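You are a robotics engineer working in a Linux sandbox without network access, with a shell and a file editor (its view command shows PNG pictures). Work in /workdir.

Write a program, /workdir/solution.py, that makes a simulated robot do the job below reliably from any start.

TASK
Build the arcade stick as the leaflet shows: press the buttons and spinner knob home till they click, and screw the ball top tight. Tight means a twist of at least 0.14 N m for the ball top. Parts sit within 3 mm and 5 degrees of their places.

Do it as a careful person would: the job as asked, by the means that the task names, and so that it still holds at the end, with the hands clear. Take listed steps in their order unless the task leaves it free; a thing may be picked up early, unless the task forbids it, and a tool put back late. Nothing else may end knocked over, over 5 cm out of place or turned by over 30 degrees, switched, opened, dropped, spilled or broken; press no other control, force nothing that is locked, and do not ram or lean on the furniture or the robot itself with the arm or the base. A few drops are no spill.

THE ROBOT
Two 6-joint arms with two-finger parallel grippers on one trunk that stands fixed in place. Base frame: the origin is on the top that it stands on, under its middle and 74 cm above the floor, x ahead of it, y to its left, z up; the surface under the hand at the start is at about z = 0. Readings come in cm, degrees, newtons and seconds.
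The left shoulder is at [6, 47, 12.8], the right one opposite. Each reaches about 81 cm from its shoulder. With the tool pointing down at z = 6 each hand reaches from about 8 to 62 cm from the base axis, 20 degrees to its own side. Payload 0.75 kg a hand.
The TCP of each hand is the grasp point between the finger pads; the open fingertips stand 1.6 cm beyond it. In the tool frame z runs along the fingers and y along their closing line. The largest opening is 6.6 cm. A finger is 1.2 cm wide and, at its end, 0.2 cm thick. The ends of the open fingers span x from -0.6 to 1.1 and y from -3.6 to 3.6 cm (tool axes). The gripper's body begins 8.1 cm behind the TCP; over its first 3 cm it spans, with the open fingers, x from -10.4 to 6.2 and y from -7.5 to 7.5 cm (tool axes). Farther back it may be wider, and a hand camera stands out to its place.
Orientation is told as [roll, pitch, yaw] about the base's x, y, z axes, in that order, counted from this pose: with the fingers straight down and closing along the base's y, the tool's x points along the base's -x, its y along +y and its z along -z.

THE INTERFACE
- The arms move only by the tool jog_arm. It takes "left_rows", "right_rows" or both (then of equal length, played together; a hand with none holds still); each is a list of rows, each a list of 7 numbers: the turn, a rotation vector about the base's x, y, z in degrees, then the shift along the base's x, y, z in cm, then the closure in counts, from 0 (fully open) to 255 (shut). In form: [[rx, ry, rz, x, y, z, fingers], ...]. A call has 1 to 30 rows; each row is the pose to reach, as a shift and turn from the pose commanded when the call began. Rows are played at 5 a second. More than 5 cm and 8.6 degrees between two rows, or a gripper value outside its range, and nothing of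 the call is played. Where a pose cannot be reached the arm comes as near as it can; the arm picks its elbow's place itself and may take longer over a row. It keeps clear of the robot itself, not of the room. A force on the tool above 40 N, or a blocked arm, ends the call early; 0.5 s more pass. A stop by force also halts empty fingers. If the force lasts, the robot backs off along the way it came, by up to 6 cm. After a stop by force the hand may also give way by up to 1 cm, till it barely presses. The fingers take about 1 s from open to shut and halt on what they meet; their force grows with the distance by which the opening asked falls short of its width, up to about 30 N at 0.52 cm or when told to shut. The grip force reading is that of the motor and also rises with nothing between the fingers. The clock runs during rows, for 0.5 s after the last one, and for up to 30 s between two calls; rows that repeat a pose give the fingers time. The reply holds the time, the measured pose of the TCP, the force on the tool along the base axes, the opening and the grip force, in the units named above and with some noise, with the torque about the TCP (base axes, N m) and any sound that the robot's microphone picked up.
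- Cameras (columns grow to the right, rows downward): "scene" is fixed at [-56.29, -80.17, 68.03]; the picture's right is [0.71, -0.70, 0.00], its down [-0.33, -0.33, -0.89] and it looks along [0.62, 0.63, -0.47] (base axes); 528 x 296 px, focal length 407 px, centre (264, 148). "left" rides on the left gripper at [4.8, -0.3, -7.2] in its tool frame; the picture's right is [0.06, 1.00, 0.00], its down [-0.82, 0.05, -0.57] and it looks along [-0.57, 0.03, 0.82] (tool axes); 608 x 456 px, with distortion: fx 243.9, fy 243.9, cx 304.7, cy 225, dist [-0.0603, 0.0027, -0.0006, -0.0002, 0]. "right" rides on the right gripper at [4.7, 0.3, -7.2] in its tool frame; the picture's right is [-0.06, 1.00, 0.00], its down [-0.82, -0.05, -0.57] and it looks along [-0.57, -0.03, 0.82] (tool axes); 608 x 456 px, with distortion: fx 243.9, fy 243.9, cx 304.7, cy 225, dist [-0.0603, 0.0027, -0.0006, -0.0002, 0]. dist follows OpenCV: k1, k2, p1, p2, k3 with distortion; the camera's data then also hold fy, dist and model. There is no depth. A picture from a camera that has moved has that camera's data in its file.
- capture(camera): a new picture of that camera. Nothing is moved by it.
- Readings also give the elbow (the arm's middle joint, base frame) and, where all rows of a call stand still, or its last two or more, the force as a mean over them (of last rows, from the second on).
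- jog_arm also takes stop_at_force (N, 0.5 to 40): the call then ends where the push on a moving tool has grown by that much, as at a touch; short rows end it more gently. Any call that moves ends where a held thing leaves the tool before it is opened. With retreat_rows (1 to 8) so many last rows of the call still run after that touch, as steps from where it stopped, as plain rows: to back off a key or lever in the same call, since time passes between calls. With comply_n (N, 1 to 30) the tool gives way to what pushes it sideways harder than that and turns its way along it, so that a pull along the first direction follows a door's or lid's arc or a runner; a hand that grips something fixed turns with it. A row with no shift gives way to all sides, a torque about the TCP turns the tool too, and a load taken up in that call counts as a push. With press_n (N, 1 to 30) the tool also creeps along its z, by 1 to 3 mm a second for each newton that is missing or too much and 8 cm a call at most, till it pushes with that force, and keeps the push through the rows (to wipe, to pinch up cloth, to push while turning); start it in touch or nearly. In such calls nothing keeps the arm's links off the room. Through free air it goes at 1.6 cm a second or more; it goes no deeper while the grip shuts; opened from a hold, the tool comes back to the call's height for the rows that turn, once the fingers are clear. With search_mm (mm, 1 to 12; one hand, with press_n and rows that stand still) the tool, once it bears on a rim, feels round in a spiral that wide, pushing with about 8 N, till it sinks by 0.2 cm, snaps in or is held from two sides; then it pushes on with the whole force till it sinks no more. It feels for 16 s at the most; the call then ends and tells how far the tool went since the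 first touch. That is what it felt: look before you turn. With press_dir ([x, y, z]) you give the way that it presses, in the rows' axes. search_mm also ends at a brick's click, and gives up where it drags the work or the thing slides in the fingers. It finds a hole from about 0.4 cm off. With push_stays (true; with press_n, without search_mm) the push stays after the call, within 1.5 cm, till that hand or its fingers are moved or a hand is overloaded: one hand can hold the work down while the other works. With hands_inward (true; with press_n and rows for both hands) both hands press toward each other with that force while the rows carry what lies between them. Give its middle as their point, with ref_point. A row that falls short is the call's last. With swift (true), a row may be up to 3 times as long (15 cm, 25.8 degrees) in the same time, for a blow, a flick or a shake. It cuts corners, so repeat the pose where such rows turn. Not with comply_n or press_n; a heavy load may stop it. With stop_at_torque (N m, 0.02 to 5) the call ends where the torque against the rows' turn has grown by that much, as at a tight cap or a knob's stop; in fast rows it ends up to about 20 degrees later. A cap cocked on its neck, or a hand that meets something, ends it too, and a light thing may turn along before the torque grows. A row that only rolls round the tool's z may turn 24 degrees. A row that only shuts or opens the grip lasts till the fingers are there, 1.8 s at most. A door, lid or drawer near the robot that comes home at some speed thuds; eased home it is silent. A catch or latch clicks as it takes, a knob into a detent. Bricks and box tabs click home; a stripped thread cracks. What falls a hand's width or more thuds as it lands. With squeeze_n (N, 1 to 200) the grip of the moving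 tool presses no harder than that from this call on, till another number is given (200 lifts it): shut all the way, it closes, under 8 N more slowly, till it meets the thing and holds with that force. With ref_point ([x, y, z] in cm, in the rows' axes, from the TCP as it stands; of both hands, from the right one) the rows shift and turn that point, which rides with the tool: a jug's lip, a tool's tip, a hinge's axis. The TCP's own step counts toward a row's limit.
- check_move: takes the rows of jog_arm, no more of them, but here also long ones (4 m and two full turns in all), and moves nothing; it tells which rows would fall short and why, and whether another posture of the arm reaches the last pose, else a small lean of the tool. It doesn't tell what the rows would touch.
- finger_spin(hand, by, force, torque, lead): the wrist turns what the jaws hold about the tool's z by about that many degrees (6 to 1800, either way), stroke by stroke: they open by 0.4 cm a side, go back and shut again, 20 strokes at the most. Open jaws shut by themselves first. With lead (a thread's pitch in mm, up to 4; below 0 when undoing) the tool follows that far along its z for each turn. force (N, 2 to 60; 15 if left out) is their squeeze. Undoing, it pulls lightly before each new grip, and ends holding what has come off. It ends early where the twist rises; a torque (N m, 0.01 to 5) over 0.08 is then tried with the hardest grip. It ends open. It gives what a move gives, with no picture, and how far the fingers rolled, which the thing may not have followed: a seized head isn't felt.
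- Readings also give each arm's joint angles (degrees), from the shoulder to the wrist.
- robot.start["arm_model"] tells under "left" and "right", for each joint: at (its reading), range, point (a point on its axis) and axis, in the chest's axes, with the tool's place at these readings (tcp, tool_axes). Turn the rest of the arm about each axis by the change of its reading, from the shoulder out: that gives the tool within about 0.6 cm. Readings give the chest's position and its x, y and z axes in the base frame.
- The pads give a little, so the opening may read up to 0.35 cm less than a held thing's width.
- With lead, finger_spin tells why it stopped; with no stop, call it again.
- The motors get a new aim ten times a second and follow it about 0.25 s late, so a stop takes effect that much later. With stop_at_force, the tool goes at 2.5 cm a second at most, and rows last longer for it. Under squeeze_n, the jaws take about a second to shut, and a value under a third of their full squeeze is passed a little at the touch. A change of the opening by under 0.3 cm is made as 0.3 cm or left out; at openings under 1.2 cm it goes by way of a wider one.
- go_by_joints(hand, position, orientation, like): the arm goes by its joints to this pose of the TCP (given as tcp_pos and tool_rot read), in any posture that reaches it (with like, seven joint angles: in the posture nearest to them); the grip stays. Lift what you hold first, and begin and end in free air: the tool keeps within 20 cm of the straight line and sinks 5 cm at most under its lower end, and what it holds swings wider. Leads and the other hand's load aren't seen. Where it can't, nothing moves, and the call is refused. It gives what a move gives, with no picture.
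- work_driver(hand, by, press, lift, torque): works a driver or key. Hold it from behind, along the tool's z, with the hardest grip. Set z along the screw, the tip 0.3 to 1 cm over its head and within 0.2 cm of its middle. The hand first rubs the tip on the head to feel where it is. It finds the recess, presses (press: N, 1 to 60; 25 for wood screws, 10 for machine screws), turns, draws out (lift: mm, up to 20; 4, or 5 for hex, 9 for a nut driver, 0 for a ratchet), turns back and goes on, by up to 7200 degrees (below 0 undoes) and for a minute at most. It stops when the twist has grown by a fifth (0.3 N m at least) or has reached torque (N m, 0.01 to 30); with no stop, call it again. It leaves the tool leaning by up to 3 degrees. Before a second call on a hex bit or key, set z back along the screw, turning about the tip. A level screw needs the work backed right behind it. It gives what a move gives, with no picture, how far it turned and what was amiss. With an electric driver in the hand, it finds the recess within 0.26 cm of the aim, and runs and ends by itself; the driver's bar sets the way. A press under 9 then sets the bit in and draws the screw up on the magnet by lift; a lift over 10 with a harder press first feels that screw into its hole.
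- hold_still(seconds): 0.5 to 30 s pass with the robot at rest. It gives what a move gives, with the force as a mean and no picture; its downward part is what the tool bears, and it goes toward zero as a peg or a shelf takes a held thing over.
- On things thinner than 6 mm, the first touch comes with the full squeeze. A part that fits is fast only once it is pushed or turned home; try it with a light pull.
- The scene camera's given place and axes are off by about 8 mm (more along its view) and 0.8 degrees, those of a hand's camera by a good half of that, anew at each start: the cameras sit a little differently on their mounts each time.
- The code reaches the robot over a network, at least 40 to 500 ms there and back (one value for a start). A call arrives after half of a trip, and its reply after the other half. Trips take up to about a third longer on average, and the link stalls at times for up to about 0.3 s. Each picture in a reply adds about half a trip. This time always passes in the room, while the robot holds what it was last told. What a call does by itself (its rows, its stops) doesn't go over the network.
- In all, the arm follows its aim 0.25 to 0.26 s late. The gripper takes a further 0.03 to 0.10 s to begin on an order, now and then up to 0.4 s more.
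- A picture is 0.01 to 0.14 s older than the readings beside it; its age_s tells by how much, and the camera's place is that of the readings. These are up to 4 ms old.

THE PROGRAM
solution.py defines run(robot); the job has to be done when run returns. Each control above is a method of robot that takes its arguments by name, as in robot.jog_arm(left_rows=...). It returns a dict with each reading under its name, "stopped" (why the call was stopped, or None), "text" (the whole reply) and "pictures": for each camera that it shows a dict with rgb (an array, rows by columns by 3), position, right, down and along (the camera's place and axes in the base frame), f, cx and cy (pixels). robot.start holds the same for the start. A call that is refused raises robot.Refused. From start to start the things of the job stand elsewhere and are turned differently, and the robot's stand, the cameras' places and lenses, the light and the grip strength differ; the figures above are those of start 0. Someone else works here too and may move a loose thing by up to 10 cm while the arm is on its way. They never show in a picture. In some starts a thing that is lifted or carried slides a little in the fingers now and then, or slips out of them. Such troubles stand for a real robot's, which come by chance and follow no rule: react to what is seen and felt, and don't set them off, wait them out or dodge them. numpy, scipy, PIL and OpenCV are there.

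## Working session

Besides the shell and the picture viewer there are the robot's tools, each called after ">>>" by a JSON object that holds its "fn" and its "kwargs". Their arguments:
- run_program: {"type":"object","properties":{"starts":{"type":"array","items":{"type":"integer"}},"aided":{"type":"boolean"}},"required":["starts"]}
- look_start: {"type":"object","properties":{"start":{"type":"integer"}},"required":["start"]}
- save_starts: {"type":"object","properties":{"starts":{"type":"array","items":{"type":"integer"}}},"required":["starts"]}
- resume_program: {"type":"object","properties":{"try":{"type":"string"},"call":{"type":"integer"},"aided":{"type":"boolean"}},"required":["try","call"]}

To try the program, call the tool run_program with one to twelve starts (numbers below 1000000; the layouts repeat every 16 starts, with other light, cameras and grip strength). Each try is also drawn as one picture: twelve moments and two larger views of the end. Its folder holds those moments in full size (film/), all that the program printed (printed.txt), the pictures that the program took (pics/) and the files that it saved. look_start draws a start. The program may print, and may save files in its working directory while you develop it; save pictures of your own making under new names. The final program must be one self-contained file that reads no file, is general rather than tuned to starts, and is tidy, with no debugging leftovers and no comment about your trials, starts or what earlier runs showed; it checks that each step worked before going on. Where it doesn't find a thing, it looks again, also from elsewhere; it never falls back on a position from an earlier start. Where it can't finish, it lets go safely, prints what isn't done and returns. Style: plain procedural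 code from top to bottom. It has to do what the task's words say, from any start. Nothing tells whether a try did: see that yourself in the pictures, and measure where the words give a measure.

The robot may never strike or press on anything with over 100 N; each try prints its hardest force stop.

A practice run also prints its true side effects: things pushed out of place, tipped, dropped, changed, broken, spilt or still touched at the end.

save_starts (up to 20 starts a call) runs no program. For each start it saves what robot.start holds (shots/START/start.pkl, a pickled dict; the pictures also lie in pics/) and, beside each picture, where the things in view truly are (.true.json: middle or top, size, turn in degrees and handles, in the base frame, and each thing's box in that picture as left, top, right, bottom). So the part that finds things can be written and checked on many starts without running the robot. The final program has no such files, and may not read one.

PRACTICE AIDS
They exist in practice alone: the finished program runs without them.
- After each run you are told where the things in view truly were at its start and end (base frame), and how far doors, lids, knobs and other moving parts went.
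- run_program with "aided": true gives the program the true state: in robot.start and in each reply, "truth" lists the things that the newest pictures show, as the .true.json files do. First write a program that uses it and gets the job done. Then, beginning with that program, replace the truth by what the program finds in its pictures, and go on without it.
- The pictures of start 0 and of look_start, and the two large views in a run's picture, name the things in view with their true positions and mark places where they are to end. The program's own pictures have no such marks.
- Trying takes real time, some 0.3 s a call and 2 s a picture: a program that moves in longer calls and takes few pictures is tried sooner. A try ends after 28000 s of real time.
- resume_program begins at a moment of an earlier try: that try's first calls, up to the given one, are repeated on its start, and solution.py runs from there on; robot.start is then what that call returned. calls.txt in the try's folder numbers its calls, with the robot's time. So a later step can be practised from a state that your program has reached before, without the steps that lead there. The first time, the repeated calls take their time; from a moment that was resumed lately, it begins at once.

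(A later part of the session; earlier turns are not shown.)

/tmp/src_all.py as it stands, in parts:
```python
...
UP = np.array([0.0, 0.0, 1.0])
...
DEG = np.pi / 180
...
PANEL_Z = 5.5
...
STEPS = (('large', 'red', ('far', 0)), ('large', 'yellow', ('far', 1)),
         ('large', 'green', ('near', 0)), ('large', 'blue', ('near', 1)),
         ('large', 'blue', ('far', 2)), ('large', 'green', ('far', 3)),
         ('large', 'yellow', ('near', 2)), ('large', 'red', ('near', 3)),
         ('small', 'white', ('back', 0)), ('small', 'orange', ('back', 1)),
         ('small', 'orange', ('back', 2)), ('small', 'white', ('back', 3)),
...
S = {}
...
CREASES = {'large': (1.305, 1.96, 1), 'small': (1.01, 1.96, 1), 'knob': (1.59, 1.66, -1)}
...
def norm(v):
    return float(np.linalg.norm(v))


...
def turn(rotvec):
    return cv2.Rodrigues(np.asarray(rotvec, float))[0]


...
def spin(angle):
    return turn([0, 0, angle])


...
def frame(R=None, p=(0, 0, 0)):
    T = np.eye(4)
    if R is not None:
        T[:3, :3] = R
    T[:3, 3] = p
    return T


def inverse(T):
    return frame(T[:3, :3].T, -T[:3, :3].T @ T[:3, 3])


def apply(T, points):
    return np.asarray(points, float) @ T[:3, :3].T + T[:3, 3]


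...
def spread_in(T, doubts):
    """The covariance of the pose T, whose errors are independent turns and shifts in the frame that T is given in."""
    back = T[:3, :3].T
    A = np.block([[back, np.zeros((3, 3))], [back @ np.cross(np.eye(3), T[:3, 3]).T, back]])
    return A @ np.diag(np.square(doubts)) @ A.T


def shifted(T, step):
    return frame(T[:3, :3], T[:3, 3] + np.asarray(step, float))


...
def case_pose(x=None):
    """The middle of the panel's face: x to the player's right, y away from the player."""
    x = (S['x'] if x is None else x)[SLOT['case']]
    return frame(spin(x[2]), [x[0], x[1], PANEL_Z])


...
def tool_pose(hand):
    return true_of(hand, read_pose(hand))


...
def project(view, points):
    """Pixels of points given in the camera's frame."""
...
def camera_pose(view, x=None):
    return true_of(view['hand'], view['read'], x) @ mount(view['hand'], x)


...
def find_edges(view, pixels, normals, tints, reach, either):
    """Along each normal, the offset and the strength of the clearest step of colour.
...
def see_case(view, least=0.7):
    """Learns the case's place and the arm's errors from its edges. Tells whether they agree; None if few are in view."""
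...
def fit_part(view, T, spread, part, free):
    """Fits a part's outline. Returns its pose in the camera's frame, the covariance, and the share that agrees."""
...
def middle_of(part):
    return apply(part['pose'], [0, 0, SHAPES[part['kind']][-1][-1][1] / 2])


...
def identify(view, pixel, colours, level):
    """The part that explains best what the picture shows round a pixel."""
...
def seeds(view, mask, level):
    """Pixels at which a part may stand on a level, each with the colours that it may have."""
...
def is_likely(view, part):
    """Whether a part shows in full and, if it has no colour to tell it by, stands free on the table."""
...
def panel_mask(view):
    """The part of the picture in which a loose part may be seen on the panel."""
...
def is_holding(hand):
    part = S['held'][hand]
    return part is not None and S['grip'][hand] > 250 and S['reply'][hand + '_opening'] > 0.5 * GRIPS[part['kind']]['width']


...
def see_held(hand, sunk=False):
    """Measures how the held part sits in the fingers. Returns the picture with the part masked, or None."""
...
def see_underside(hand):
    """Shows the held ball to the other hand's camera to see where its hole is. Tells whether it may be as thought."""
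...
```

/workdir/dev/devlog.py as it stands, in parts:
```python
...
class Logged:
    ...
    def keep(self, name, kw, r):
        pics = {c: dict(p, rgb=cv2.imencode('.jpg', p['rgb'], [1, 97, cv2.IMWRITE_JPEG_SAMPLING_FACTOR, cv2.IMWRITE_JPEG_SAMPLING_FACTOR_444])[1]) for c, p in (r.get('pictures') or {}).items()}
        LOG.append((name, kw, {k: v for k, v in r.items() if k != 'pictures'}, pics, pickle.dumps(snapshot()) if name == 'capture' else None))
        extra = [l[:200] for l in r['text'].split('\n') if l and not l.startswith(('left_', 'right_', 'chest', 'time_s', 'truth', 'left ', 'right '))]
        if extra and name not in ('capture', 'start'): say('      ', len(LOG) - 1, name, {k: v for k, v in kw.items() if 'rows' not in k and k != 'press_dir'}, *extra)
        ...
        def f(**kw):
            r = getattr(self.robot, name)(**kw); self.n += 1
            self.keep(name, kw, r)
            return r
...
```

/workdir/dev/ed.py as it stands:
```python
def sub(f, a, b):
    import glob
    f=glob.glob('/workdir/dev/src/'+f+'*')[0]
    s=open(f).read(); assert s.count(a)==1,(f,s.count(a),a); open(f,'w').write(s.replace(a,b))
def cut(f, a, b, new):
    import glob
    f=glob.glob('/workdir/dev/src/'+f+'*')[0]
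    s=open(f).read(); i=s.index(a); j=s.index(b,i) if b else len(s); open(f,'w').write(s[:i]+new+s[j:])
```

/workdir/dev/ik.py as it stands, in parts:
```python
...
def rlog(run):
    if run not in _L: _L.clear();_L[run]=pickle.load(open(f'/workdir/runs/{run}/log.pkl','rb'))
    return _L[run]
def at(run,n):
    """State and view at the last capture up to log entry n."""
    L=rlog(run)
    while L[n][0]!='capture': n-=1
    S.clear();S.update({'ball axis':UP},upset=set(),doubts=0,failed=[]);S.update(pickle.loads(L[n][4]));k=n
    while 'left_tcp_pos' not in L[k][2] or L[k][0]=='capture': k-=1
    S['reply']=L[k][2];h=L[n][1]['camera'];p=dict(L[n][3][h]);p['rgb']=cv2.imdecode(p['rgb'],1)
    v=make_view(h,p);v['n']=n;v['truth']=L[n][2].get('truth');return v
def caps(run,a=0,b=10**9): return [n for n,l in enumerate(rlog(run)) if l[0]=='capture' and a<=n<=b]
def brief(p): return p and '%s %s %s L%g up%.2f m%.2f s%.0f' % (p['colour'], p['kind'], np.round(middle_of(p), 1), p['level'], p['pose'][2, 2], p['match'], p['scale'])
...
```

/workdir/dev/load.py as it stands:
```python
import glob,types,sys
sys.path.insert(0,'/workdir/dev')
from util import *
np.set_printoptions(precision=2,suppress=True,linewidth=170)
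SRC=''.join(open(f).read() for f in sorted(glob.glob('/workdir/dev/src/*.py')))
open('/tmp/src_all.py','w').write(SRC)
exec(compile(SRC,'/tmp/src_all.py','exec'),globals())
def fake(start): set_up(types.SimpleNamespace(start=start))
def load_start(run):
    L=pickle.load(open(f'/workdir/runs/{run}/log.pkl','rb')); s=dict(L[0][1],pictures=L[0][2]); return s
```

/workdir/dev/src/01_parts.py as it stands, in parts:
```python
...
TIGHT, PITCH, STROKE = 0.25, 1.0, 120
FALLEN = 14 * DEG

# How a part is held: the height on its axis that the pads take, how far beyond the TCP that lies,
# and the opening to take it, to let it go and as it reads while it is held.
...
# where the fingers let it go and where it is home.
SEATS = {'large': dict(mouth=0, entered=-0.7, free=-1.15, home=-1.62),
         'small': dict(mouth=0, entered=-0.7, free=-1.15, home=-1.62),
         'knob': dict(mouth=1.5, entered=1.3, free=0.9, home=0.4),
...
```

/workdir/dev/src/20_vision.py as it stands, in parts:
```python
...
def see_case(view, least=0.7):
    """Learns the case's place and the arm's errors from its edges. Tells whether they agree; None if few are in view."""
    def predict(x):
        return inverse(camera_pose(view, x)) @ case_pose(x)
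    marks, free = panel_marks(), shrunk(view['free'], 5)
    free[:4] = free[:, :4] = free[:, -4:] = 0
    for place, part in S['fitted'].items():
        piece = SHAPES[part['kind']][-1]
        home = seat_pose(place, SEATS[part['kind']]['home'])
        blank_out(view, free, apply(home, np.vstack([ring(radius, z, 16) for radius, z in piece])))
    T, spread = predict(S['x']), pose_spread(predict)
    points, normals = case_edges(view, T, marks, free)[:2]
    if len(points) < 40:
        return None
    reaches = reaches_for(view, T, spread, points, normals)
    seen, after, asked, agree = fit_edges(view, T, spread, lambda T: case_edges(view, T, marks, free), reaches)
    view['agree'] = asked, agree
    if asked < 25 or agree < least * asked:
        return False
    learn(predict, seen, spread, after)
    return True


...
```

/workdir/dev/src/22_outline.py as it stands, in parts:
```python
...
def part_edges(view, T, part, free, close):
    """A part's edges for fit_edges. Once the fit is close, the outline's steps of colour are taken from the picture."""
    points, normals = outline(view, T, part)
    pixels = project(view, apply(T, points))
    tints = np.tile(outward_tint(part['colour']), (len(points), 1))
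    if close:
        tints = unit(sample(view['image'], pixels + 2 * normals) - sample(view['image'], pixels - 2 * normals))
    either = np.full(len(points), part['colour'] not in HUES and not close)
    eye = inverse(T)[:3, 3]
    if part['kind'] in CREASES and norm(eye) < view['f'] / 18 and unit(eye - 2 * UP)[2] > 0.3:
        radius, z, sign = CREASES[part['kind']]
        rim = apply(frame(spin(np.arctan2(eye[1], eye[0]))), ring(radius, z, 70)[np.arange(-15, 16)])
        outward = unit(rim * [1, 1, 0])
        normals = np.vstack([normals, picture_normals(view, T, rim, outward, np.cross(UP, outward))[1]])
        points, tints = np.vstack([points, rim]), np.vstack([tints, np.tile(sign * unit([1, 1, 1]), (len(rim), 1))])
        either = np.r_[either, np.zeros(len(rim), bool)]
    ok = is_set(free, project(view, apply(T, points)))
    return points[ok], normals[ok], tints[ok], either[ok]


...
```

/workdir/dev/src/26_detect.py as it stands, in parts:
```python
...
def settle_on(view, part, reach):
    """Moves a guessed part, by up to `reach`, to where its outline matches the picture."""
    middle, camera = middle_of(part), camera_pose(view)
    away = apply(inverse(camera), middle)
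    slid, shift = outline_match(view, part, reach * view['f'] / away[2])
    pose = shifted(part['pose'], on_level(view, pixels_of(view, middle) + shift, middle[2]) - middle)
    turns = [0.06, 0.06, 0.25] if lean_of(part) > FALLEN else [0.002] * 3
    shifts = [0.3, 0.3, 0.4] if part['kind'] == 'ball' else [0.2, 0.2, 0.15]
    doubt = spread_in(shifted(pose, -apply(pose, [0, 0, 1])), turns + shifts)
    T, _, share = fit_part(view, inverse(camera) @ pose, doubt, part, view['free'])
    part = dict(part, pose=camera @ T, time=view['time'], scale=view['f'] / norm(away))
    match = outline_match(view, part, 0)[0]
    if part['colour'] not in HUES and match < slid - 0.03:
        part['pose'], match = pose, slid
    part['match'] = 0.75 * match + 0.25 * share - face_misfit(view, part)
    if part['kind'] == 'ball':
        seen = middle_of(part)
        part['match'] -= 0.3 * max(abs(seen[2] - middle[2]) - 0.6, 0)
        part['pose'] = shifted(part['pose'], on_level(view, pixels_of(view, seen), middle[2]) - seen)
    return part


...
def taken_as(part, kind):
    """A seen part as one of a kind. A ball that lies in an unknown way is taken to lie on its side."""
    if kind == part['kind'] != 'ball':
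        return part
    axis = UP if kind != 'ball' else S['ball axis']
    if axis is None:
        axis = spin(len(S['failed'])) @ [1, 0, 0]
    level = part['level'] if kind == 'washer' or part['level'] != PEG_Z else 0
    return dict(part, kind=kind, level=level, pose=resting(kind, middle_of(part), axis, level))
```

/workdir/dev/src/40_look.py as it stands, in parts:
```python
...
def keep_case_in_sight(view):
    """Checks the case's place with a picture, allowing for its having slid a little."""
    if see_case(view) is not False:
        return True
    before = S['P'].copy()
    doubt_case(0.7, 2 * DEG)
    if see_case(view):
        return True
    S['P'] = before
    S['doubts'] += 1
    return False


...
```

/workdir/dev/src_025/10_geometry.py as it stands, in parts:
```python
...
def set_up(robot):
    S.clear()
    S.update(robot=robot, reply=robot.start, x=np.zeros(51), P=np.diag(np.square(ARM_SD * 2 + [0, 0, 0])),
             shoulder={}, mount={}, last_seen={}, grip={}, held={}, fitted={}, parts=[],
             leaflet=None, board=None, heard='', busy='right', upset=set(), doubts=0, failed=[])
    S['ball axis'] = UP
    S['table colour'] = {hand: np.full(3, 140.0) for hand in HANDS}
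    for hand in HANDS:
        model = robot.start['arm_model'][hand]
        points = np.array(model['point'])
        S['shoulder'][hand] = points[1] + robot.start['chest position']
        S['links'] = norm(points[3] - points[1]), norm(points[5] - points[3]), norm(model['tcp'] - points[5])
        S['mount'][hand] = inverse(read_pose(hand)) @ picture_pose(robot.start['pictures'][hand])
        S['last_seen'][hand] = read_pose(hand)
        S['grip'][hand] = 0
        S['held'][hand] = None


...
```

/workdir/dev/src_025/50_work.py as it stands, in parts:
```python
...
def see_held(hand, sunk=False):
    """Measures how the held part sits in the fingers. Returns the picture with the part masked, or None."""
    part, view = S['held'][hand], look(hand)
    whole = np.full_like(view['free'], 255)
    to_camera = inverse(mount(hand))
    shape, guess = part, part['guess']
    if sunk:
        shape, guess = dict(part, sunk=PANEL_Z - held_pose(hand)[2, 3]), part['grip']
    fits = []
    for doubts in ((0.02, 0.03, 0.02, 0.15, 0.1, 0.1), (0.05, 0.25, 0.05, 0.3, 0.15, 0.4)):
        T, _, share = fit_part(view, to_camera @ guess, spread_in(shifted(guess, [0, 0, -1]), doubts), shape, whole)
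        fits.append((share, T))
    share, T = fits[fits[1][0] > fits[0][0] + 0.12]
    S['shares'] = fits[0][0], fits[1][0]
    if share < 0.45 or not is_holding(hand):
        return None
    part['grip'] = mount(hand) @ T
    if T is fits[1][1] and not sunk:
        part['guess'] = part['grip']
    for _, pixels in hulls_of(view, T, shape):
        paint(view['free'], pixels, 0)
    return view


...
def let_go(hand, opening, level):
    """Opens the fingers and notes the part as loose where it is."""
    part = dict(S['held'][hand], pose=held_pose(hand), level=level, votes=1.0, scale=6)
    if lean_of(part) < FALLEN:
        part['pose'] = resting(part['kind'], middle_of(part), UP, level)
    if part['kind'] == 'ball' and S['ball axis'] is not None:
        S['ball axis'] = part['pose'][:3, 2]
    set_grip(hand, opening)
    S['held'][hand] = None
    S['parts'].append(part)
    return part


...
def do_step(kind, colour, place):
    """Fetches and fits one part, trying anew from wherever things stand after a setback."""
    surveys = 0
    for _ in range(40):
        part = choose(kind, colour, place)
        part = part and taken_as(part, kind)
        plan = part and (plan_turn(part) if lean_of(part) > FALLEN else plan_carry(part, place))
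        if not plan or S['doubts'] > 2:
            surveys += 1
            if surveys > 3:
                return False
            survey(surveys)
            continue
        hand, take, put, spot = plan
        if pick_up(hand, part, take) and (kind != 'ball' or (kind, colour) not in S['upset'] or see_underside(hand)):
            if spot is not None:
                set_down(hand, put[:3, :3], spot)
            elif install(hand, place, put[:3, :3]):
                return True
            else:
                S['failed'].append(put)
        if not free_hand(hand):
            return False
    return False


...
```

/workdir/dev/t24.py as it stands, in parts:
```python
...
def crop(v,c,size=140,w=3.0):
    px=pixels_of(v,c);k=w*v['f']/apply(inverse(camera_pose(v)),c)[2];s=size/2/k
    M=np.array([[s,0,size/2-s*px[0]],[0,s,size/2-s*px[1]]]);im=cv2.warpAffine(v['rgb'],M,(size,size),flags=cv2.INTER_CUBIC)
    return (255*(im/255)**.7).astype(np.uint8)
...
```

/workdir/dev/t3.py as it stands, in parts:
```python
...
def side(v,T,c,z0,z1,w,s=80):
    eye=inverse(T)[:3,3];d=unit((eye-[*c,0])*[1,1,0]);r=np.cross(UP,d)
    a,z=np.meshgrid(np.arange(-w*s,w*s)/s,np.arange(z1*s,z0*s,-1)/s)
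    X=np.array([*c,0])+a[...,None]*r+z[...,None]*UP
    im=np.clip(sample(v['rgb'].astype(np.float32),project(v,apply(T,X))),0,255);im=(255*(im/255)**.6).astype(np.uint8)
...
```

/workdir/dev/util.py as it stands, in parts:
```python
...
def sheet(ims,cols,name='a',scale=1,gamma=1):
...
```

```bash
cd /workdir/dev; export OMP_NUM_THREADS=1; python - <<'E'
from ed import *
cut('50',"    fits = []\n","    if share < 0.45",'''    trials = [(0, 0, (0.02, 0.03, 0.02, 0.15, 0.1, 0.1)), (0.1, 0, (0.05, 0.25, 0.05, 0.3, 0.15, 0.4))]
    if part['kind'] in CREASES:
        trials += [(0.07, pitch, (0.03, 0.06, 0.02, 0.18, 0.1, 0.15)) for pitch in (0.13, -0.13, 0.3, -0.3, 0.5, -0.5)]
    fits = []
    for handicap, pitch, doubts in trials:
        start = shifted(frame(turn([0, pitch, 0])) @ shifted(guess, -PADS), PADS)
        T, _, share = fit_part(view, to_camera @ start, spread_in(shifted(start, -PADS), doubts), shape, whole)
        fits.append((share - handicap, T))
    share, T = max(fits, key=lambda fit: fit[0])
    S['shares'] = fits[0][0], share
''')
sub('50',"if share < 0.45 or not is_holding(hand):","if share < 0.42 or not is_holding(hand):")
sub('50',"if T is fits[1][1] and not sunk:","if T is not fits[0][1] and not sunk:")
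sub('01',"FALLEN = 14 * DEG\n","FALLEN = 14 * DEG\nPADS = np.array([0.25, 0, 1])\n")
sub('50',"""    if part['kind'] == 'ball' and S['ball axis'] is not None:
        S['ball axis'] = part['pose'][:3, 2]
""","""    if part['kind'] == 'ball':
        S['ball axis'] = None if S['ball axis'] is None else part['pose'][:3, 2]
        S['ball guess'] = tool_pose(hand)[:3, 1]
""")
sub('26',"axis = spin(len(S['failed'])) @ [1, 0, 0]","axis = S['ball guess']")
sub('26',"A ball that lies in an unknown way is taken to lie on its side.","A ball whose hole was not found is taken to have it where it was not looked for.")
sub('10',"    S['ball axis'] = UP\n","    S['ball axis'], S['ball guess'] = UP, np.array([1.0, 0, 0])\n")
sub('50',"(kind != 'ball' or (kind, colour) not in S['upset'] or see_underside(hand))","(kind != 'ball' or see_underside(hand))")
E
./sy 025_start41 555 640 170; echo; ./sy 025_start37 0 2000 170 | grep -B12 -A6 "keep_case_in_sight FAIL" | head -70
```

```text
558 choose (knob, grey, knob) grey knob [30. 21.7 1.7] L0 up0.91 m0.65 s6 v1.0
558 plan_turn (left, tilt, -7, -28, side, 0.0, roll, -70, -5, array([34. , 34. , 0. , 0.04])) 0.5
560 pick_up FAIL 4.77 None (spinn, [30.1, 21.9, 0.9], 0)
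560 choose (knob, grey, knob) grey knob [30.7 22.1 0.9] L0 up1.00 m0.52 s15 v1.0
560 plan_carry (left, tilt, 14, 14, side, 0.0, roll, -5, -25, None) 2.8
570 pick_up OK 3.06 grey knob [30.1 21.9 0.9] L0 up1.00 m0.63 s17 v1.0 (spinn, [29.7, 22.4, 4.3], 1)
572 see_held ok [0.79 0.8 ] [0.37 0.02 1.11] lean 1.1 (spinn, [40.5, -1.0, 9.6], 1)
575 see_held ok [0.72 0.76] [0.37 0.02 1.12] lean 0.3 (spinn, [39.8, -0.7, 9.0], 1)
 580 {press_n: 4, search_mm: 3} went: [-0.66, -0.61, -0.37]
581 see_held ok [0.39 0.81] [ 0.36 -0.01 1.07] lean 18.5 (spinn, [39.7, -2.0, 7.6], 19)
581 keep_case_in_sight ok None
581 enter FAIL [ 1.11 1.27 18.46]
584 see_held ok [0.38 0.91] [0.36 0.01 1.07] lean 1.2 (spinn, [39.9, -0.8, 10.4], 1)
587 see_held ok [0.89 0.85] [0.35 0.02 1.08] lean 0.3 (spinn, [39.9, -0.8, 9.5], 0)
592 see_held ok [0.89 0.89] [0.36 0.02 1.06] lean 0.9 (spinn, [39.9, -0.7, 7.3], 1)
592 keep_case_in_sight ok None
592 enter OK [0.8 0.1 0.92]
596 see_seated OK [0.05 0.03 0.83] (spinn, [39.8, -0.7, 6.9], 0)
 604 {press_n: 20} heard: snap
607 press_home OK
607 do_step ===== OK (knob, grey, knob)
607 choose (sleeve, red, sleeve) red sleeve [35.6 44.7 1.2] L0 up1.00 m0.79 s16 v1.0
607 plan_carry (left, tilt, 7, 7, side, 0.0, roll, 44, 22, None) 0.8
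617 pick_up OK 1.19 red sleeve [35.6 44.7 1.2] L0 up1.00 m0.82 s15 v1.0 (shaft, [35.1, 44.9, 4.0], 1)
619 see_held ok [0.94 0.94] [ 0.23 -0. 1.02] lean 1.1 (shaft, [37.6, 6.7, 13.5], 1)
622 see_held ok [0.94 0.98] [ 0.24 -0.01 1.03] lean 0.4 (shaft, [37.2, 6.6, 11.4], 1)
627 see_held ok [0.96 0.96] [ 0.24 -0.01 1.01] lean 0.2 (shaft, [37.3, 6.5, 9.4], 1)
627 enter OK [2.63 0.17 0.15]
631 see_seated OK [-0.03 0.01 0.87] (shaft, [37.2, 6.7, 6.9], 0)
631 do_step ===== OK (sleeve, red, sleeve)
631 choose (washer, red, washer) red washer [43.1 30.3 2. ] L2 up1.00 m0.96 s13 v1.0
631 plan_carry (left, tilt, 0, 0, side, 0.0, roll, -6, 22, None) 0.3

499 choose (small, white, (back, 3)) white small [16. 2.1 1.2] L0 up1.00 m0.63 s6 v1.0
499 plan_carry (right, tilt, 7, 7, side, 0.0, roll, 2, 3, None) 1.2
502 pick_up FAIL 4.24 None (small, [16.1, 2.3, 1.2], 0)
502 choose (small, white, (back, 3)) None
544 survey True [ 34.78 1.78 270.03] [51.93 7.41] [42.8 31.89] 
544 choose (small, white, (back, 3)) white small [16. 2.2 1.2] L0 up1.00 m0.97 s7 v1.0
544 plan_carry (right, tilt, 7, 7, side, 0.0, roll, 2, 3, None) 1.2
554 pick_up OK 2.56 white small [16.2 1.9 1.1] L0 up1.00 m0.69 s18 v1.0 (small, [15.8, 1.9, 4.8], 2)
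556 see_held ok [0.77 0.82] [ 0.22 -0.02 1.22] lean 1.8 (small, [42.1, -7.8, 11.3], 2)
559 see_held ok [0.79 0.83] [ 0.23 -0.01 1.2 ] lean 0.5 (small, [41.7, -8.1, 7.7], 0)
559 keep_case_in_sight ok (105, 77)
564 see_held ok [0.83 0.83] [ 0.21 -0. 1.22] lean 0.6 (small, [41.8, -8.2, 5.5], 0)
564 keep_case_in_sight FAIL (74, 50)
564 enter FAIL 0
568 see_held ok [0.8 0.8] [0.14 0.01 1.25] lean 2.5 (small, [42.0, -8.0, 10.3], 6)
571 see_held ok [0.73 0.78] [ 0.15 -0. 1.2 ] lean 0.4 (small, [41.7, -8.2, 7.8], 4)
571 keep_case_in_sight ok (110, 88)
576 see_held ok [0.82 0.84] [ 0.24 -0.01 1.15] lean 1.1 (small, [41.8, -8.2, 5.5], 3)
576 keep_case_in_sight ok (75, 55)
```

```bash
cd /workdir/dev; ./sy 025_start43 0 2000 170 | grep -v "see_held ok\|press_home OK\|see_seated OK\|search_mm\|press_n\|enter OK" | head -120
```

```text
44 survey True [ 29.94 -3.08 269.37] [46.43 5.1 ] [31.95 28.65] 
44 choose (large, red, (far, 0)) red large [ 11.6 -14.9 1.2] L0 up1.00 m0.85 s7 v1.0
44 plan_carry (right, tilt, 0, 0, side, 0.0, roll, 0, -2, None) 0.2
53 pick_up OK 3.17 red large [ 11.6 -14.9 1.1] L0 up1.00 m0.92 s17 v1.0 (large, [11.7, -15.6, 3.7], 1)
80 do_step ===== OK (large, red, (far, 0))
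80 choose (large, yellow, (far, 1)) yellow large [ 25.1 -46.6 1.2] L0 up1.00 m0.96 s7 v1.0
80 plan_carry (right, tilt, 0, 0, side, 0.0, roll, -1, 22, None) 0.0
89 pick_up OK 3.15 yellow large [ 25.2 -46.7 1.1] L0 up1.00 m0.97 s15 v1.0 (large, [25.0, -46.5, 4.0], 1)
114 do_step ===== OK (large, yellow, (far, 1))
114 choose (large, green, (near, 0)) green large [ 38.2 -28.7 1.2] L0 up1.00 m0.82 s7 v1.0
114 plan_carry (right, tilt, 0, 0, side, 0.0, roll, 0, 84, None) 0.6
124 pick_up OK 3.15 green large [ 38.2 -28.6 1.1] L0 up1.00 m0.92 s15 v1.0 (large, [37.8, -28.5, 4.8], 2)
150 do_step ===== OK (large, green, (near, 0))
150 choose (large, blue, (near, 1)) blue large [ 28.4 -27.6 1.2] L0 up1.00 m0.86 s10 v1.0
150 plan_carry (right, tilt, 7, 7, side, 0.0, roll, -1, 88, None) 4.5
160 pick_up OK 3.17 blue large [ 28.5 -27.6 1.1] L0 up1.00 m0.90 s16 v1.0 (large, [28.1, -28.0, 3.8], 1)
186 do_step ===== OK (large, blue, (near, 1))
186 choose (large, blue, (far, 2)) blue large [ 19.6 -37.5 1.2] L0 up1.00 m0.90 s7 v0.6
186 plan_carry (right, tilt, 0, 0, side, 0.0, roll, -5, 14, None) 0.6
196 pick_up FAIL 4.83 None (large, [19.9, -45.5, 1.2], 0)
196 choose (large, blue, (far, 2)) blue large [ 19.6 -37.5 1.1] L0 up1.00 m1.00 s15 v1.0
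196 plan_carry (right, tilt, -12, -12, side, 0.0, roll, 24, 24, None) 1.1
198 pick_up FAIL 4.83 None (large, [19.9, -45.5, 1.2], 0)
198 choose (large, blue, (far, 2)) blue large [ 19.6 -45.5 1.2] L0 up1.00 m0.83 s15 v0.4
198 plan_carry (right, tilt, -24, -24, side, 0.0, roll, 4, -3, array([ 36. , -34. , 0. , 0.06])) 3.0
207 pick_up OK 3.17 blue large [ 19.5 -45.5 1.3] L0 up1.00 m0.88 s16 v0.9 (large, [19.5, -45.6, 4.4], 1)
 208 {} heard: thud stop: the held thing left the tool; the commanded pose is now the measured one
208 travel FAIL right [ 36.6 -33.78 6.15] [ 31.16 -39.5 11.84]
210 look_near (right, array([ 31.16, -39.5 , 11.84]), blue)
210 choose (large, blue, (far, 2)) blue large [ 23.8 -50.2 1.6] L0 up0.09 m0.74 s9 v0.3
210 plan_turn (right, tilt, -35, 49, side, 0.0, roll, 78, 92, array([ 48. , -24. , 0. , 0.11])) 2.3
219 pick_up OK 3.15 blue large [ 23.8 -50.3 1.5] L0 up0.13 m0.73 s16 v0.6 (large, [23.7, -50.4, 4.5], 84)
230 choose (large, blue, (far, 2)) blue large [ 47.9 -24. 1.2] L0 up1.00 m0.73 s6 v1.0
230 plan_carry (right, tilt, 0, 0, side, 0.0, roll, -9, 14, None) 0.1
241 pick_up OK 3.15 blue large [ 47.9 -23.9 1.2] L0 up1.00 m1.00 s15 v1.0 (large, [47.6, -23.9, 4.7], 2)
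267 do_step ===== OK (large, blue, (far, 2))
267 choose (large, green, (far, 3)) green large [ 33.3 -51.5 1.2] L0 up1.00 m0.78 s9 v1.0
267 plan_carry (right, tilt, 0, 0, side, 0.0, roll, -1, -4, None) 0.7
276 pick_up OK 3.15 green large [ 33.2 -51.5 1.1] L0 up1.00 m0.96 s16 v1.0 (large, [32.9, -51.2, 3.9], 1)
302 do_step ===== OK (large, green, (far, 3))
302 choose (large, yellow, (near, 2)) yellow large [ 9.8 -32.4 1.2] L0 up1.00 m0.89 s13 v1.0
302 plan_carry (right, tilt, -12, -12, side, 0.0, roll, 5, -109, None) 5.5
311 pick_up OK 3.25 yellow large [ 9.8 -32.4 1.1] L0 up1.00 m1.00 s15 v1.0 (large, [10.0, -32.9, 4.3], 1)
339 do_step ===== OK (large, yellow, (near, 2))
339 choose (large, red, (near, 3)) red large [ 46.5 -35.4 1.2] L0 up1.00 m0.83 s13 v1.0
339 plan_carry (right, tilt, 7, 7, side, 0.0, roll, 4, -18, None) 1.6
349 pick_up OK 3.15 red large [ 46.6 -35.3 1.1] L0 up1.00 m0.90 s16 v1.0 (large, [46.3, -35.3, 4.7], 2)
375 do_step ===== OK (large, red, (near, 3))
375 choose (small, white, (back, 0)) white small [ 7.5 12. 1.2] L0 up1.00 m0.82 s6 v1.0
375 plan_carry (left, tilt, 14, 14, side, 0.0, roll, -2, -2, None) 2.1
378 pick_up FAIL 4.2 None (small, [7.1, 11.8, 1.2], 0)
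378 choose (small, white, (back, 0)) white small [18.1 30.9 1.2] L0 up1.00 m0.97 s7 v1.0
378 plan_carry (left, tilt, 14, 14, side, 0.0, roll, 3, -2, None) 2.2
380 see_hole [0. 0. 1.] 0.8
382 look_near (left, array([18.1 , 30.88, 1.24]), white)
382 pick_up FAIL 6.6 None (small, [17.6, 30.8, 1.2], 0)
382 choose (small, white, (back, 0)) white small [18. 30.9 1.2] L0 up1.00 m0.85 s9 v0.4
382 plan_carry (left, tilt, 14, 14, side, 0.0, roll, 3, -2, None) 2.2
384 see_hole [0. 0. 1.] 0.8
391 pick_up OK 2.55 white small [18.1 31. 1.2] L0 up1.00 m0.60 s16 v0.6 (small, [17.4, 31.4, 4.0], 1)
402 enter FAIL [0.08 0.49 1.93]
415 enter FAIL [-0.4 0.19 0.22]
422 enter FAIL 0
440 choose (small, white, (back, 0)) white small [12. -3.9 1.2] L0 up1.00 m0.60 s6 v1.0
440 plan_carry (right, tilt, 7, 7, side, 0.0, roll, -12, 5, None) 0.8
443 pick_up FAIL 4.2 None (small, [11.8, -4.2, 1.2], 0)
443 choose (small, white, (back, 0)) white small [11.8 -4.2 1.4] L0 up-0.81 m0.49 s17 v1.0
443 plan_turn (left, tilt, 14, -42, side, 0.0, roll, -36, 39, array([46. , 40. , 0. , 0.42])) 2.0
448 look_near (left, array([11.84, -4.15, 1.39]), white)
448 pick_up FAIL 6.6 None (small, [11.8, -4.2, 1.2], 0)
448 choose (small, white, (back, 0)) white small [ 20.6 -12.5 6.7] L5.5 up-1.00 m0.66 s8 v0.4
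448 plan_turn (left, tilt, 42, -42, side, 0.0, roll, 6, 48, array([44. , 34. , 0. , 0.16])) 1.1
452 look_near (left, array([ 20.6 , -12.51, 6.74]), white)
452 pick_up FAIL 6.6 None (large, [26.9, -13.2, 5.2], 0)
452 choose (small, white, (back, 0)) white small [11.9 -4. 1.3] L0 up1.00 m0.87 s9 v0.9
452 plan_carry (right, tilt, 7, 7, side, 0.0, roll, -12, 5, None) 0.8
455 pick_up FAIL 4.2 None (small, [11.8, -4.2, 1.2], 0)
455 choose (small, white, (back, 0)) white small [ 21.5 -13. 6.9] L5.5 up-0.81 m0.67 s9 v0.3
455 plan_turn (right, tilt, -28, 28, side, 0.0, roll, 28, 1, array([ 40. , -28. , 0. , 0.07])) 0.1
457 pick_up FAIL 4.2 None (large, [26.9, -13.2, 5.2], 0)
457 choose (small, white, (back, 0)) grey knob [38.8 42.1 0.8] L0 up1.00 m0.85 s7 v1.0
457 plan_carry (left, tilt, 14, 14, side, 0.0, roll, -1, 28, None) 3.4
460 pick_up FAIL 4.2 None (spinn, [38.2, 42.2, 0.9], 0)
460 choose (small, white, (back, 0)) grey knob [1.3 7.2 0.9] L0 up1.00 m0.45 s6 v0.0
460 plan_carry (left, tilt, -24, -24, side, 0.0, roll, 156, 137, None) 8.5
471 look_near (left, array([1.28, 7.23, 1.25]), grey)
471 pick_up FAIL 6.6 None (small, [7.1, 11.8, 1.2], 0)
471 choose (small, white, (back, 0)) white small [11.9 -4. 1.2] L0 up1.00 m0.78 s8 v1.0
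471 plan_carry (right, tilt, 7, 7, side, 0.0, roll, 38, 5, None) 0.9
474 pick_up FAIL 4.2 None (small, [11.8, -4.2, 1.2], 0)
474 choose (small, white, (back, 0)) white small [12.4 -4.4 1.4] L0 up-0.81 m0.52 s17 v1.0
474 plan_turn (right, tilt, 7, -42, side, 0.0, roll, 102, -22, array([ 38. , -34. , 0. , 0.12])) 1.7
476 pick_up FAIL 4.2 None (small, [11.8, -4.2, 1.2], 0)
476 choose (small, white, (back, 0)) white small [11.9 -4. 1.3] L0 up1.00 m0.67 s18 v1.0
476 plan_carry (right, tilt, 7, 7, side, 0.0, roll, -12, 5, None) 0.8
487 pick_up OK 2.55 white small [11.9 -4.1 1.2] L0 up1.00 m0.80 s17 v1.0 (small, [11.8, -4.8, 4.7], 1)
514 do_step ===== OK (small, white, (back, 0))
514 choose (small, orange, (back, 1)) orange small [13.8 5.8 1.1] L0 up1.00 m0.88 s12 v1.0
514 plan_carry (right, tilt, 7, 7, side, 0.0, roll, -32, 7, None) 0.4
524 pick_up OK 2.55 orange small [13.8 5.7 1.1] L0 up1.00 m0.95 s16 v1.0 (small, [13.6, 5.2, 4.7], 2)
551 do_step ===== OK (small, orange, (back, 1))
551 choose (small, orange, (back, 2)) orange small [14.9 13. 1.2] L0 up1.00 m0.83 s15 v1.0
551 plan_carry (left, tilt, 0, 0, side, 0.0, roll, 35, 2, array([12. , 4. , 0. , 0.03])) 2.5
562 pick_up OK 2.55 orange small [14.8 12.9 1.1] L0 up1.00 m0.84 s16 v1.0 (small, [14.5, 13.4, 4.8], 2)
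572 choose (small, orange, (back, 2)) orange small [12. 4. 1.2] L0 up1.00 m0.84 s6 v1.0
572 plan_carry (right, tilt, 0, 0, side, 0.0, roll, -13, 9, None) 0.1
583 pick_up OK 2.55 orange small [11.9 4. 1. ] L0 up1.00 m0.93 s17 v1.0 (small, [11.7, 3.5, 4.7], 2)
609 do_step ===== OK (small, orange, (back, 2))
609 choose (small, white, (back, 3)) white small [ 7.4 11.9 1.2] L0 up1.00 m0.93 s16 v1.0
609 plan_carry (left, tilt, 7, 7, side, 0.0, roll, -2, -17, array([12. , -4. , 0. , 0.05])) 3.1
620 pick_up OK 2.55 white small [ 7.4 12. 1.3] L0 up1.00 m0.65 s16 v1.0 (small, [7.1, 12.4, 4.8], 1)
630 choose (small, white, (back, 3)) white small [12.1 -4.1 1.2] L0 up1.00 m0.65 s6 v1.0
630 plan_carry (right, tilt, 0, 0, side, 0.0, roll, -2, 12, None) 0.9
641 pick_up OK 2.55 white small [12.1 -4.1 1.3] L0 up1.00 m0.79 s16 v1.0 (small, [12.0, -4.7, 4.8], 2)
668 do_step ===== OK (small, white, (back, 3))
668 choose (knob, grey, knob) grey knob [ 21.8 -13. 7.1] L5.5 up-0.01 m0.65 s17 v0.5
668 plan_turn (right, tilt, 49, -35, side, 0.0, roll, -67, 11, array([ 38. , -36. , 0. , 0.09])) 2.9
678 look_near (right, array([ 21.84, -13.01, 7.09]), grey)
678 pick_up FAIL 6.6 None (large, [26.9, -13.2, 5.2], 0)
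678 choose (knob, grey, knob) grey knob [38.7 42. 0.9] L0 up1.00 m0.66 s16 v1.0
```

```bash
cd /workdir/dev; export OMP_NUM_THREADS=1; grep -h "keep_case_in_sight" /workdir/runs/025*/say.txt | awk '{print $4,$5,$6}' | sort | uniq -c | sort -k2,2 -k1,1nr | head -50 | tr '\n' ';'; cat > t43.py <<'E'
from ik import *
ims=[]
for a in sys.argv[1:]:
    run,n=a.split(':');v=at(run,int(n));h=v['hand']
    if S['held'][h]:
        see_held.__globals__['look']=lambda h:v;see_held(h,'press_n' in rlog(run)[v['n']-1][1])
    G=see_case.__globals__;f=G['fit_edges'];keep={}
    def g(view,T,spread,edges_at,reaches,guess=None):
        r=f(view,T,spread,edges_at,reaches,guess);keep.update(T=r[0],e=edges_at(r[0]));return r
    G['fit_edges']=g;print(a,see_case(v),v.get('agree'));G['fit_edges']=f
    im=(255*(v['rgb']/255)**.6).astype(np.uint8)
    if keep:
        pts,nn,ti,ei=keep['e'];px=project(v,apply(keep['T'],pts));sh,st=find_edges(v,px,nn,ti,3,ei);near=abs(sh)<np.maximum(.9,.045*v['f']/apply(keep['T'],pts)[:,2])
        for q,a_,b in zip(px,near,st): cv2.circle(im,tuple(int(x) for x in q),2,(0,255,0) if a_ and b>2.5 else (255,0,255) if b>2.5 else (0,255,255),-1)
    ims.append(im[:330])
sheet(ims,2)
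E
python t43.py 025_start37:559 025_start37:564 025_start34:401 025_start40:671 025_start41:581 025_start41:592
```

```text
      1 FAIL (74, 50);     12 ok None ;      1 ok (105, 77);      1 ok (110, 88);      1 ok (113, 89);      1 ok (53, 41);      1 ok (56, 41);      1 ok (56, 44);      1 ok (57, 45);      1 ok (66, 52);      1 ok (67, 52);      1 ok (67, 53);      1 ok (69, 55);      1 ok (75, 55);      1 ok (78, 62);      1 ok (79, 59);      1 ok (86, 68);025_start37:559 True (105, 76)
025_start37:564 False (74, 51)
025_start34:401 False (53, 34)
025_start40:671 True (78, 64)
025_start41:581 None None
025_start41:592 None None
```

View /workdir/pics/a.png

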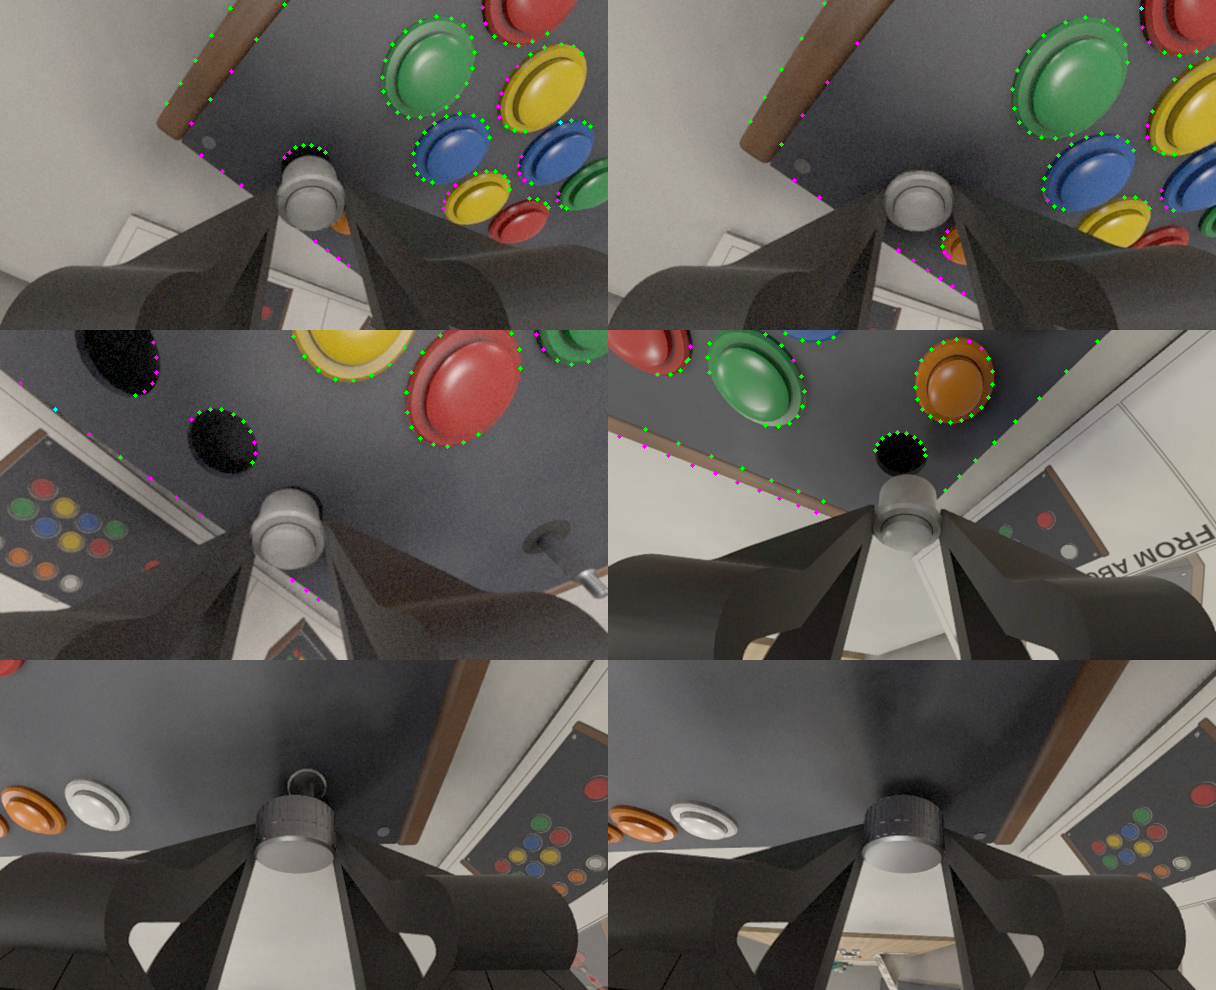

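```bash
cd /workdir/dev; export OMP_NUM_THREADS=1; python - <<'E'
from ed import *
sub('40',"if see_case(view) is not False:","if see_case(view, 0.6) is not False:")
sub('20',"if len(points) < 40:","if len(points) < 25:")
sub('20',"if asked < 25 or agree","if asked < 18 or agree")
sub('01',"""'large': dict(mouth=0, entered=-0.7, free=-1.15, home=-1.62),
         'small': dict(mouth=0, entered=-0.7,""","""'large': dict(mouth=0, entered=-0.4, free=-1.15, home=-1.62),
         'small': dict(mouth=0, entered=-0.4,""")
E
cat > t44.py <<'E'
from ik import *
import os
ims=[]
for run in sys.argv[1:]:
  for n in caps(run,45)[::4]:
    v=at(run,n)
    if S['held'][v['hand']] or camera_pose(v)[2,3]<15: continue
    see_case(v);S['upset']={(a,b) for a,b,_ in STEPS}
    for px,c in seeds(v,panel_mask(v),PANEL_Z):
        p=identify(v,px,c,PANEL_Z)
        if p and is_likely(v,p):
            if min([norm(np.array(t['centre'])-middle_of(p)) for t in v['truth']]+[9])>1.5:
                print(len(ims),run,n,brief(p),apply(inverse(case_pose()),middle_of(p)));ims.append(crop(v,middle_of(p),140,5))
if ims: sheet(ims[:40],10)
E
python t44.py 025_start43 025_start37 025_start40
```

```text
0 025_start43 327 yellow large [27.2 -9.2  7. ] L5.5 up0.07 m0.47 s20 [ 6.22 -2.58  1.54]Traceback (most recent call last):
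  File "/workdir/dev/t44.py", line 13, in <module>
    print(len(ims),run,n,brief(p),apply(inverse(case_pose()),middle_of(p)));ims.append(crop(v,middle_of(p),140,5))
                                                                                       ^^^^
NameError: name 'crop' is not defined
```

View /workdir/pics/a.png

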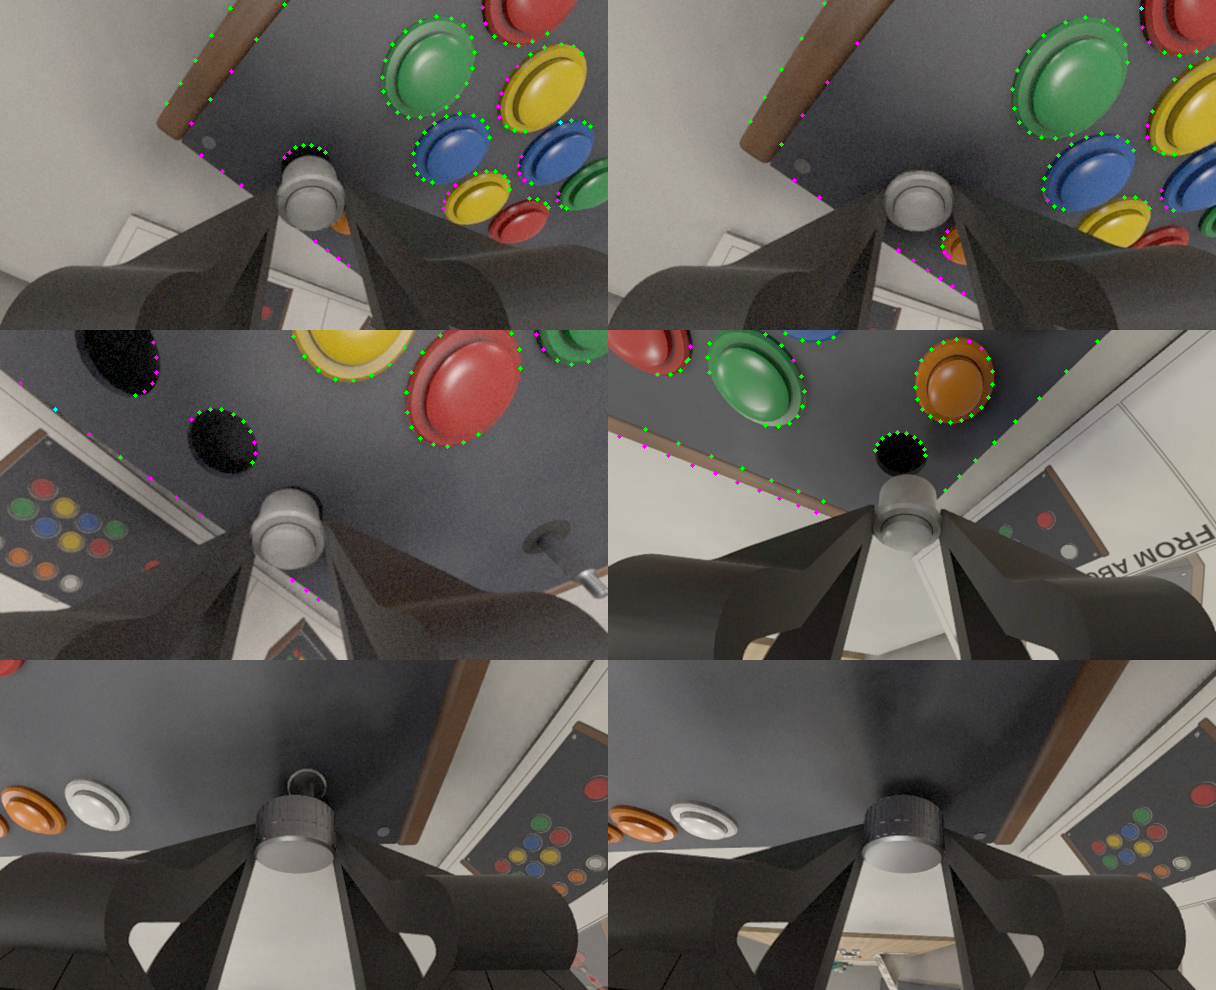

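```bash
cd /workdir/dev; export OMP_NUM_THREADS=1; sed -i 's/^from ik import \*/from t24 import */; s/caps(run,45)\[::4\]/caps(run,45)/; s/camera_pose(v)\[2,3\]<15/(camera_pose(v)[2,3]<20 and n not in(668,670))/' t44.py; python t44.py 025_start43 025_start37 025_start40 025_start32 2>&1 | head -40
```

```text
0 025_start43 210 grey knob [ 20.8 -17.3   7.1] L5.5 up0.00 m0.85 s7 [14.35 -9.    1.62]
1 025_start43 448 white small [ 21.8 -11.    6.8] L5.5 up0.12 m0.63 s8 [ 8.03 -8.04  1.31]
2 025_start43 452 white small [ 21.4 -12.    6.8] L5.5 up0.12 m0.65 s9 [ 9.05 -8.43  1.33]
3 025_start43 672 grey knob [ 21.6 -14.7   6.4] L5.5 up1.00 m0.56 s10 [11.76 -8.21  0.89]
4 025_start43 678 grey knob [ 21.2 -15.2   6.4] L5.5 up1.00 m0.61 s9 [12.29 -8.56  0.9 ]
5 025_start37 513 grey knob [25.9 -8.2  7.1] L5.5 up0.00 m0.86 s7 [ 9.91 -8.91  1.62]
6 025_start37 515 white small [26.2 -8.6  6.9] L5.5 up-0.80 m0.69 s7 [10.32 -8.63  1.38]
7 025_start37 534 grey knob [27.3 -8.8  7.1] L5.5 up0.00 m0.90 s9 [10.57 -7.47  1.62]
8 025_start37 534 white small [34.3 13.7  6.9] L5.5 up-0.80 m0.52 s6 [-11.92  -0.44   1.38]
9 025_start37 542 grey knob [ 26.4 -10.    7.1] L5.5 up0.00 m0.56 s6 [11.67 -8.45  1.62]
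10 025_start37 595 grey knob [ 26.5 -10.    6.4] L5.5 up1.00 m0.57 s10 [11.79 -8.35  0.9 ]
11 025_start37 601 grey knob [26.5 -9.8  7.1] L5.5 up0.00 m0.54 s9 [11.61 -8.37  1.62]
12 025_start40 624 white small [31.4 -0.4  6.9] L5.5 up0.12 m0.65 s6 [ 8.84 -7.44  1.35]
13 025_start40 628 white small [30.8 -2.3  6.9] L5.5 up-0.80 m0.77 s8 [10.85 -8.11  1.38]
14 025_start40 630 white small [30.2 -2.2  6.9] L5.5 up-0.80 m0.65 s7 [10.62 -8.62  1.39]
15 025_start40 645 white small [31.4 -4.   6.9] L5.5 up-0.80 m0.67 s6 [12.5  -7.49  1.38]
16 025_start40 647 white small [31.1 -3.   6.8] L5.5 up0.12 m0.61 s7 [11.6  -7.93  1.31]
17 025_start40 649 white small [30.7 -3.1  6.7] L5.5 up-1.00 m0.77 s8 [11.54 -8.19  1.25]
18 025_start40 651 grey knob [30.  -2.7  6.4] L5.5 up1.00 m0.65 s7 [11.13 -8.83  0.9 ]
19 025_start40 657 white small [29.9 -3.1  6.9] L5.5 up-0.80 m0.52 s5 [11.56 -9.12  1.38]
20 025_start40 768 grey knob [30.7  1.3  6.4] L5.5 up1.00 m0.60 s10 [ 7.19 -8.11  0.9 ]
21 025_start40 774 grey knob [30.3 -3.7  6.4] L5.5 up1.00 m0.62 s9 [12.2  -8.59  0.9 ]
```

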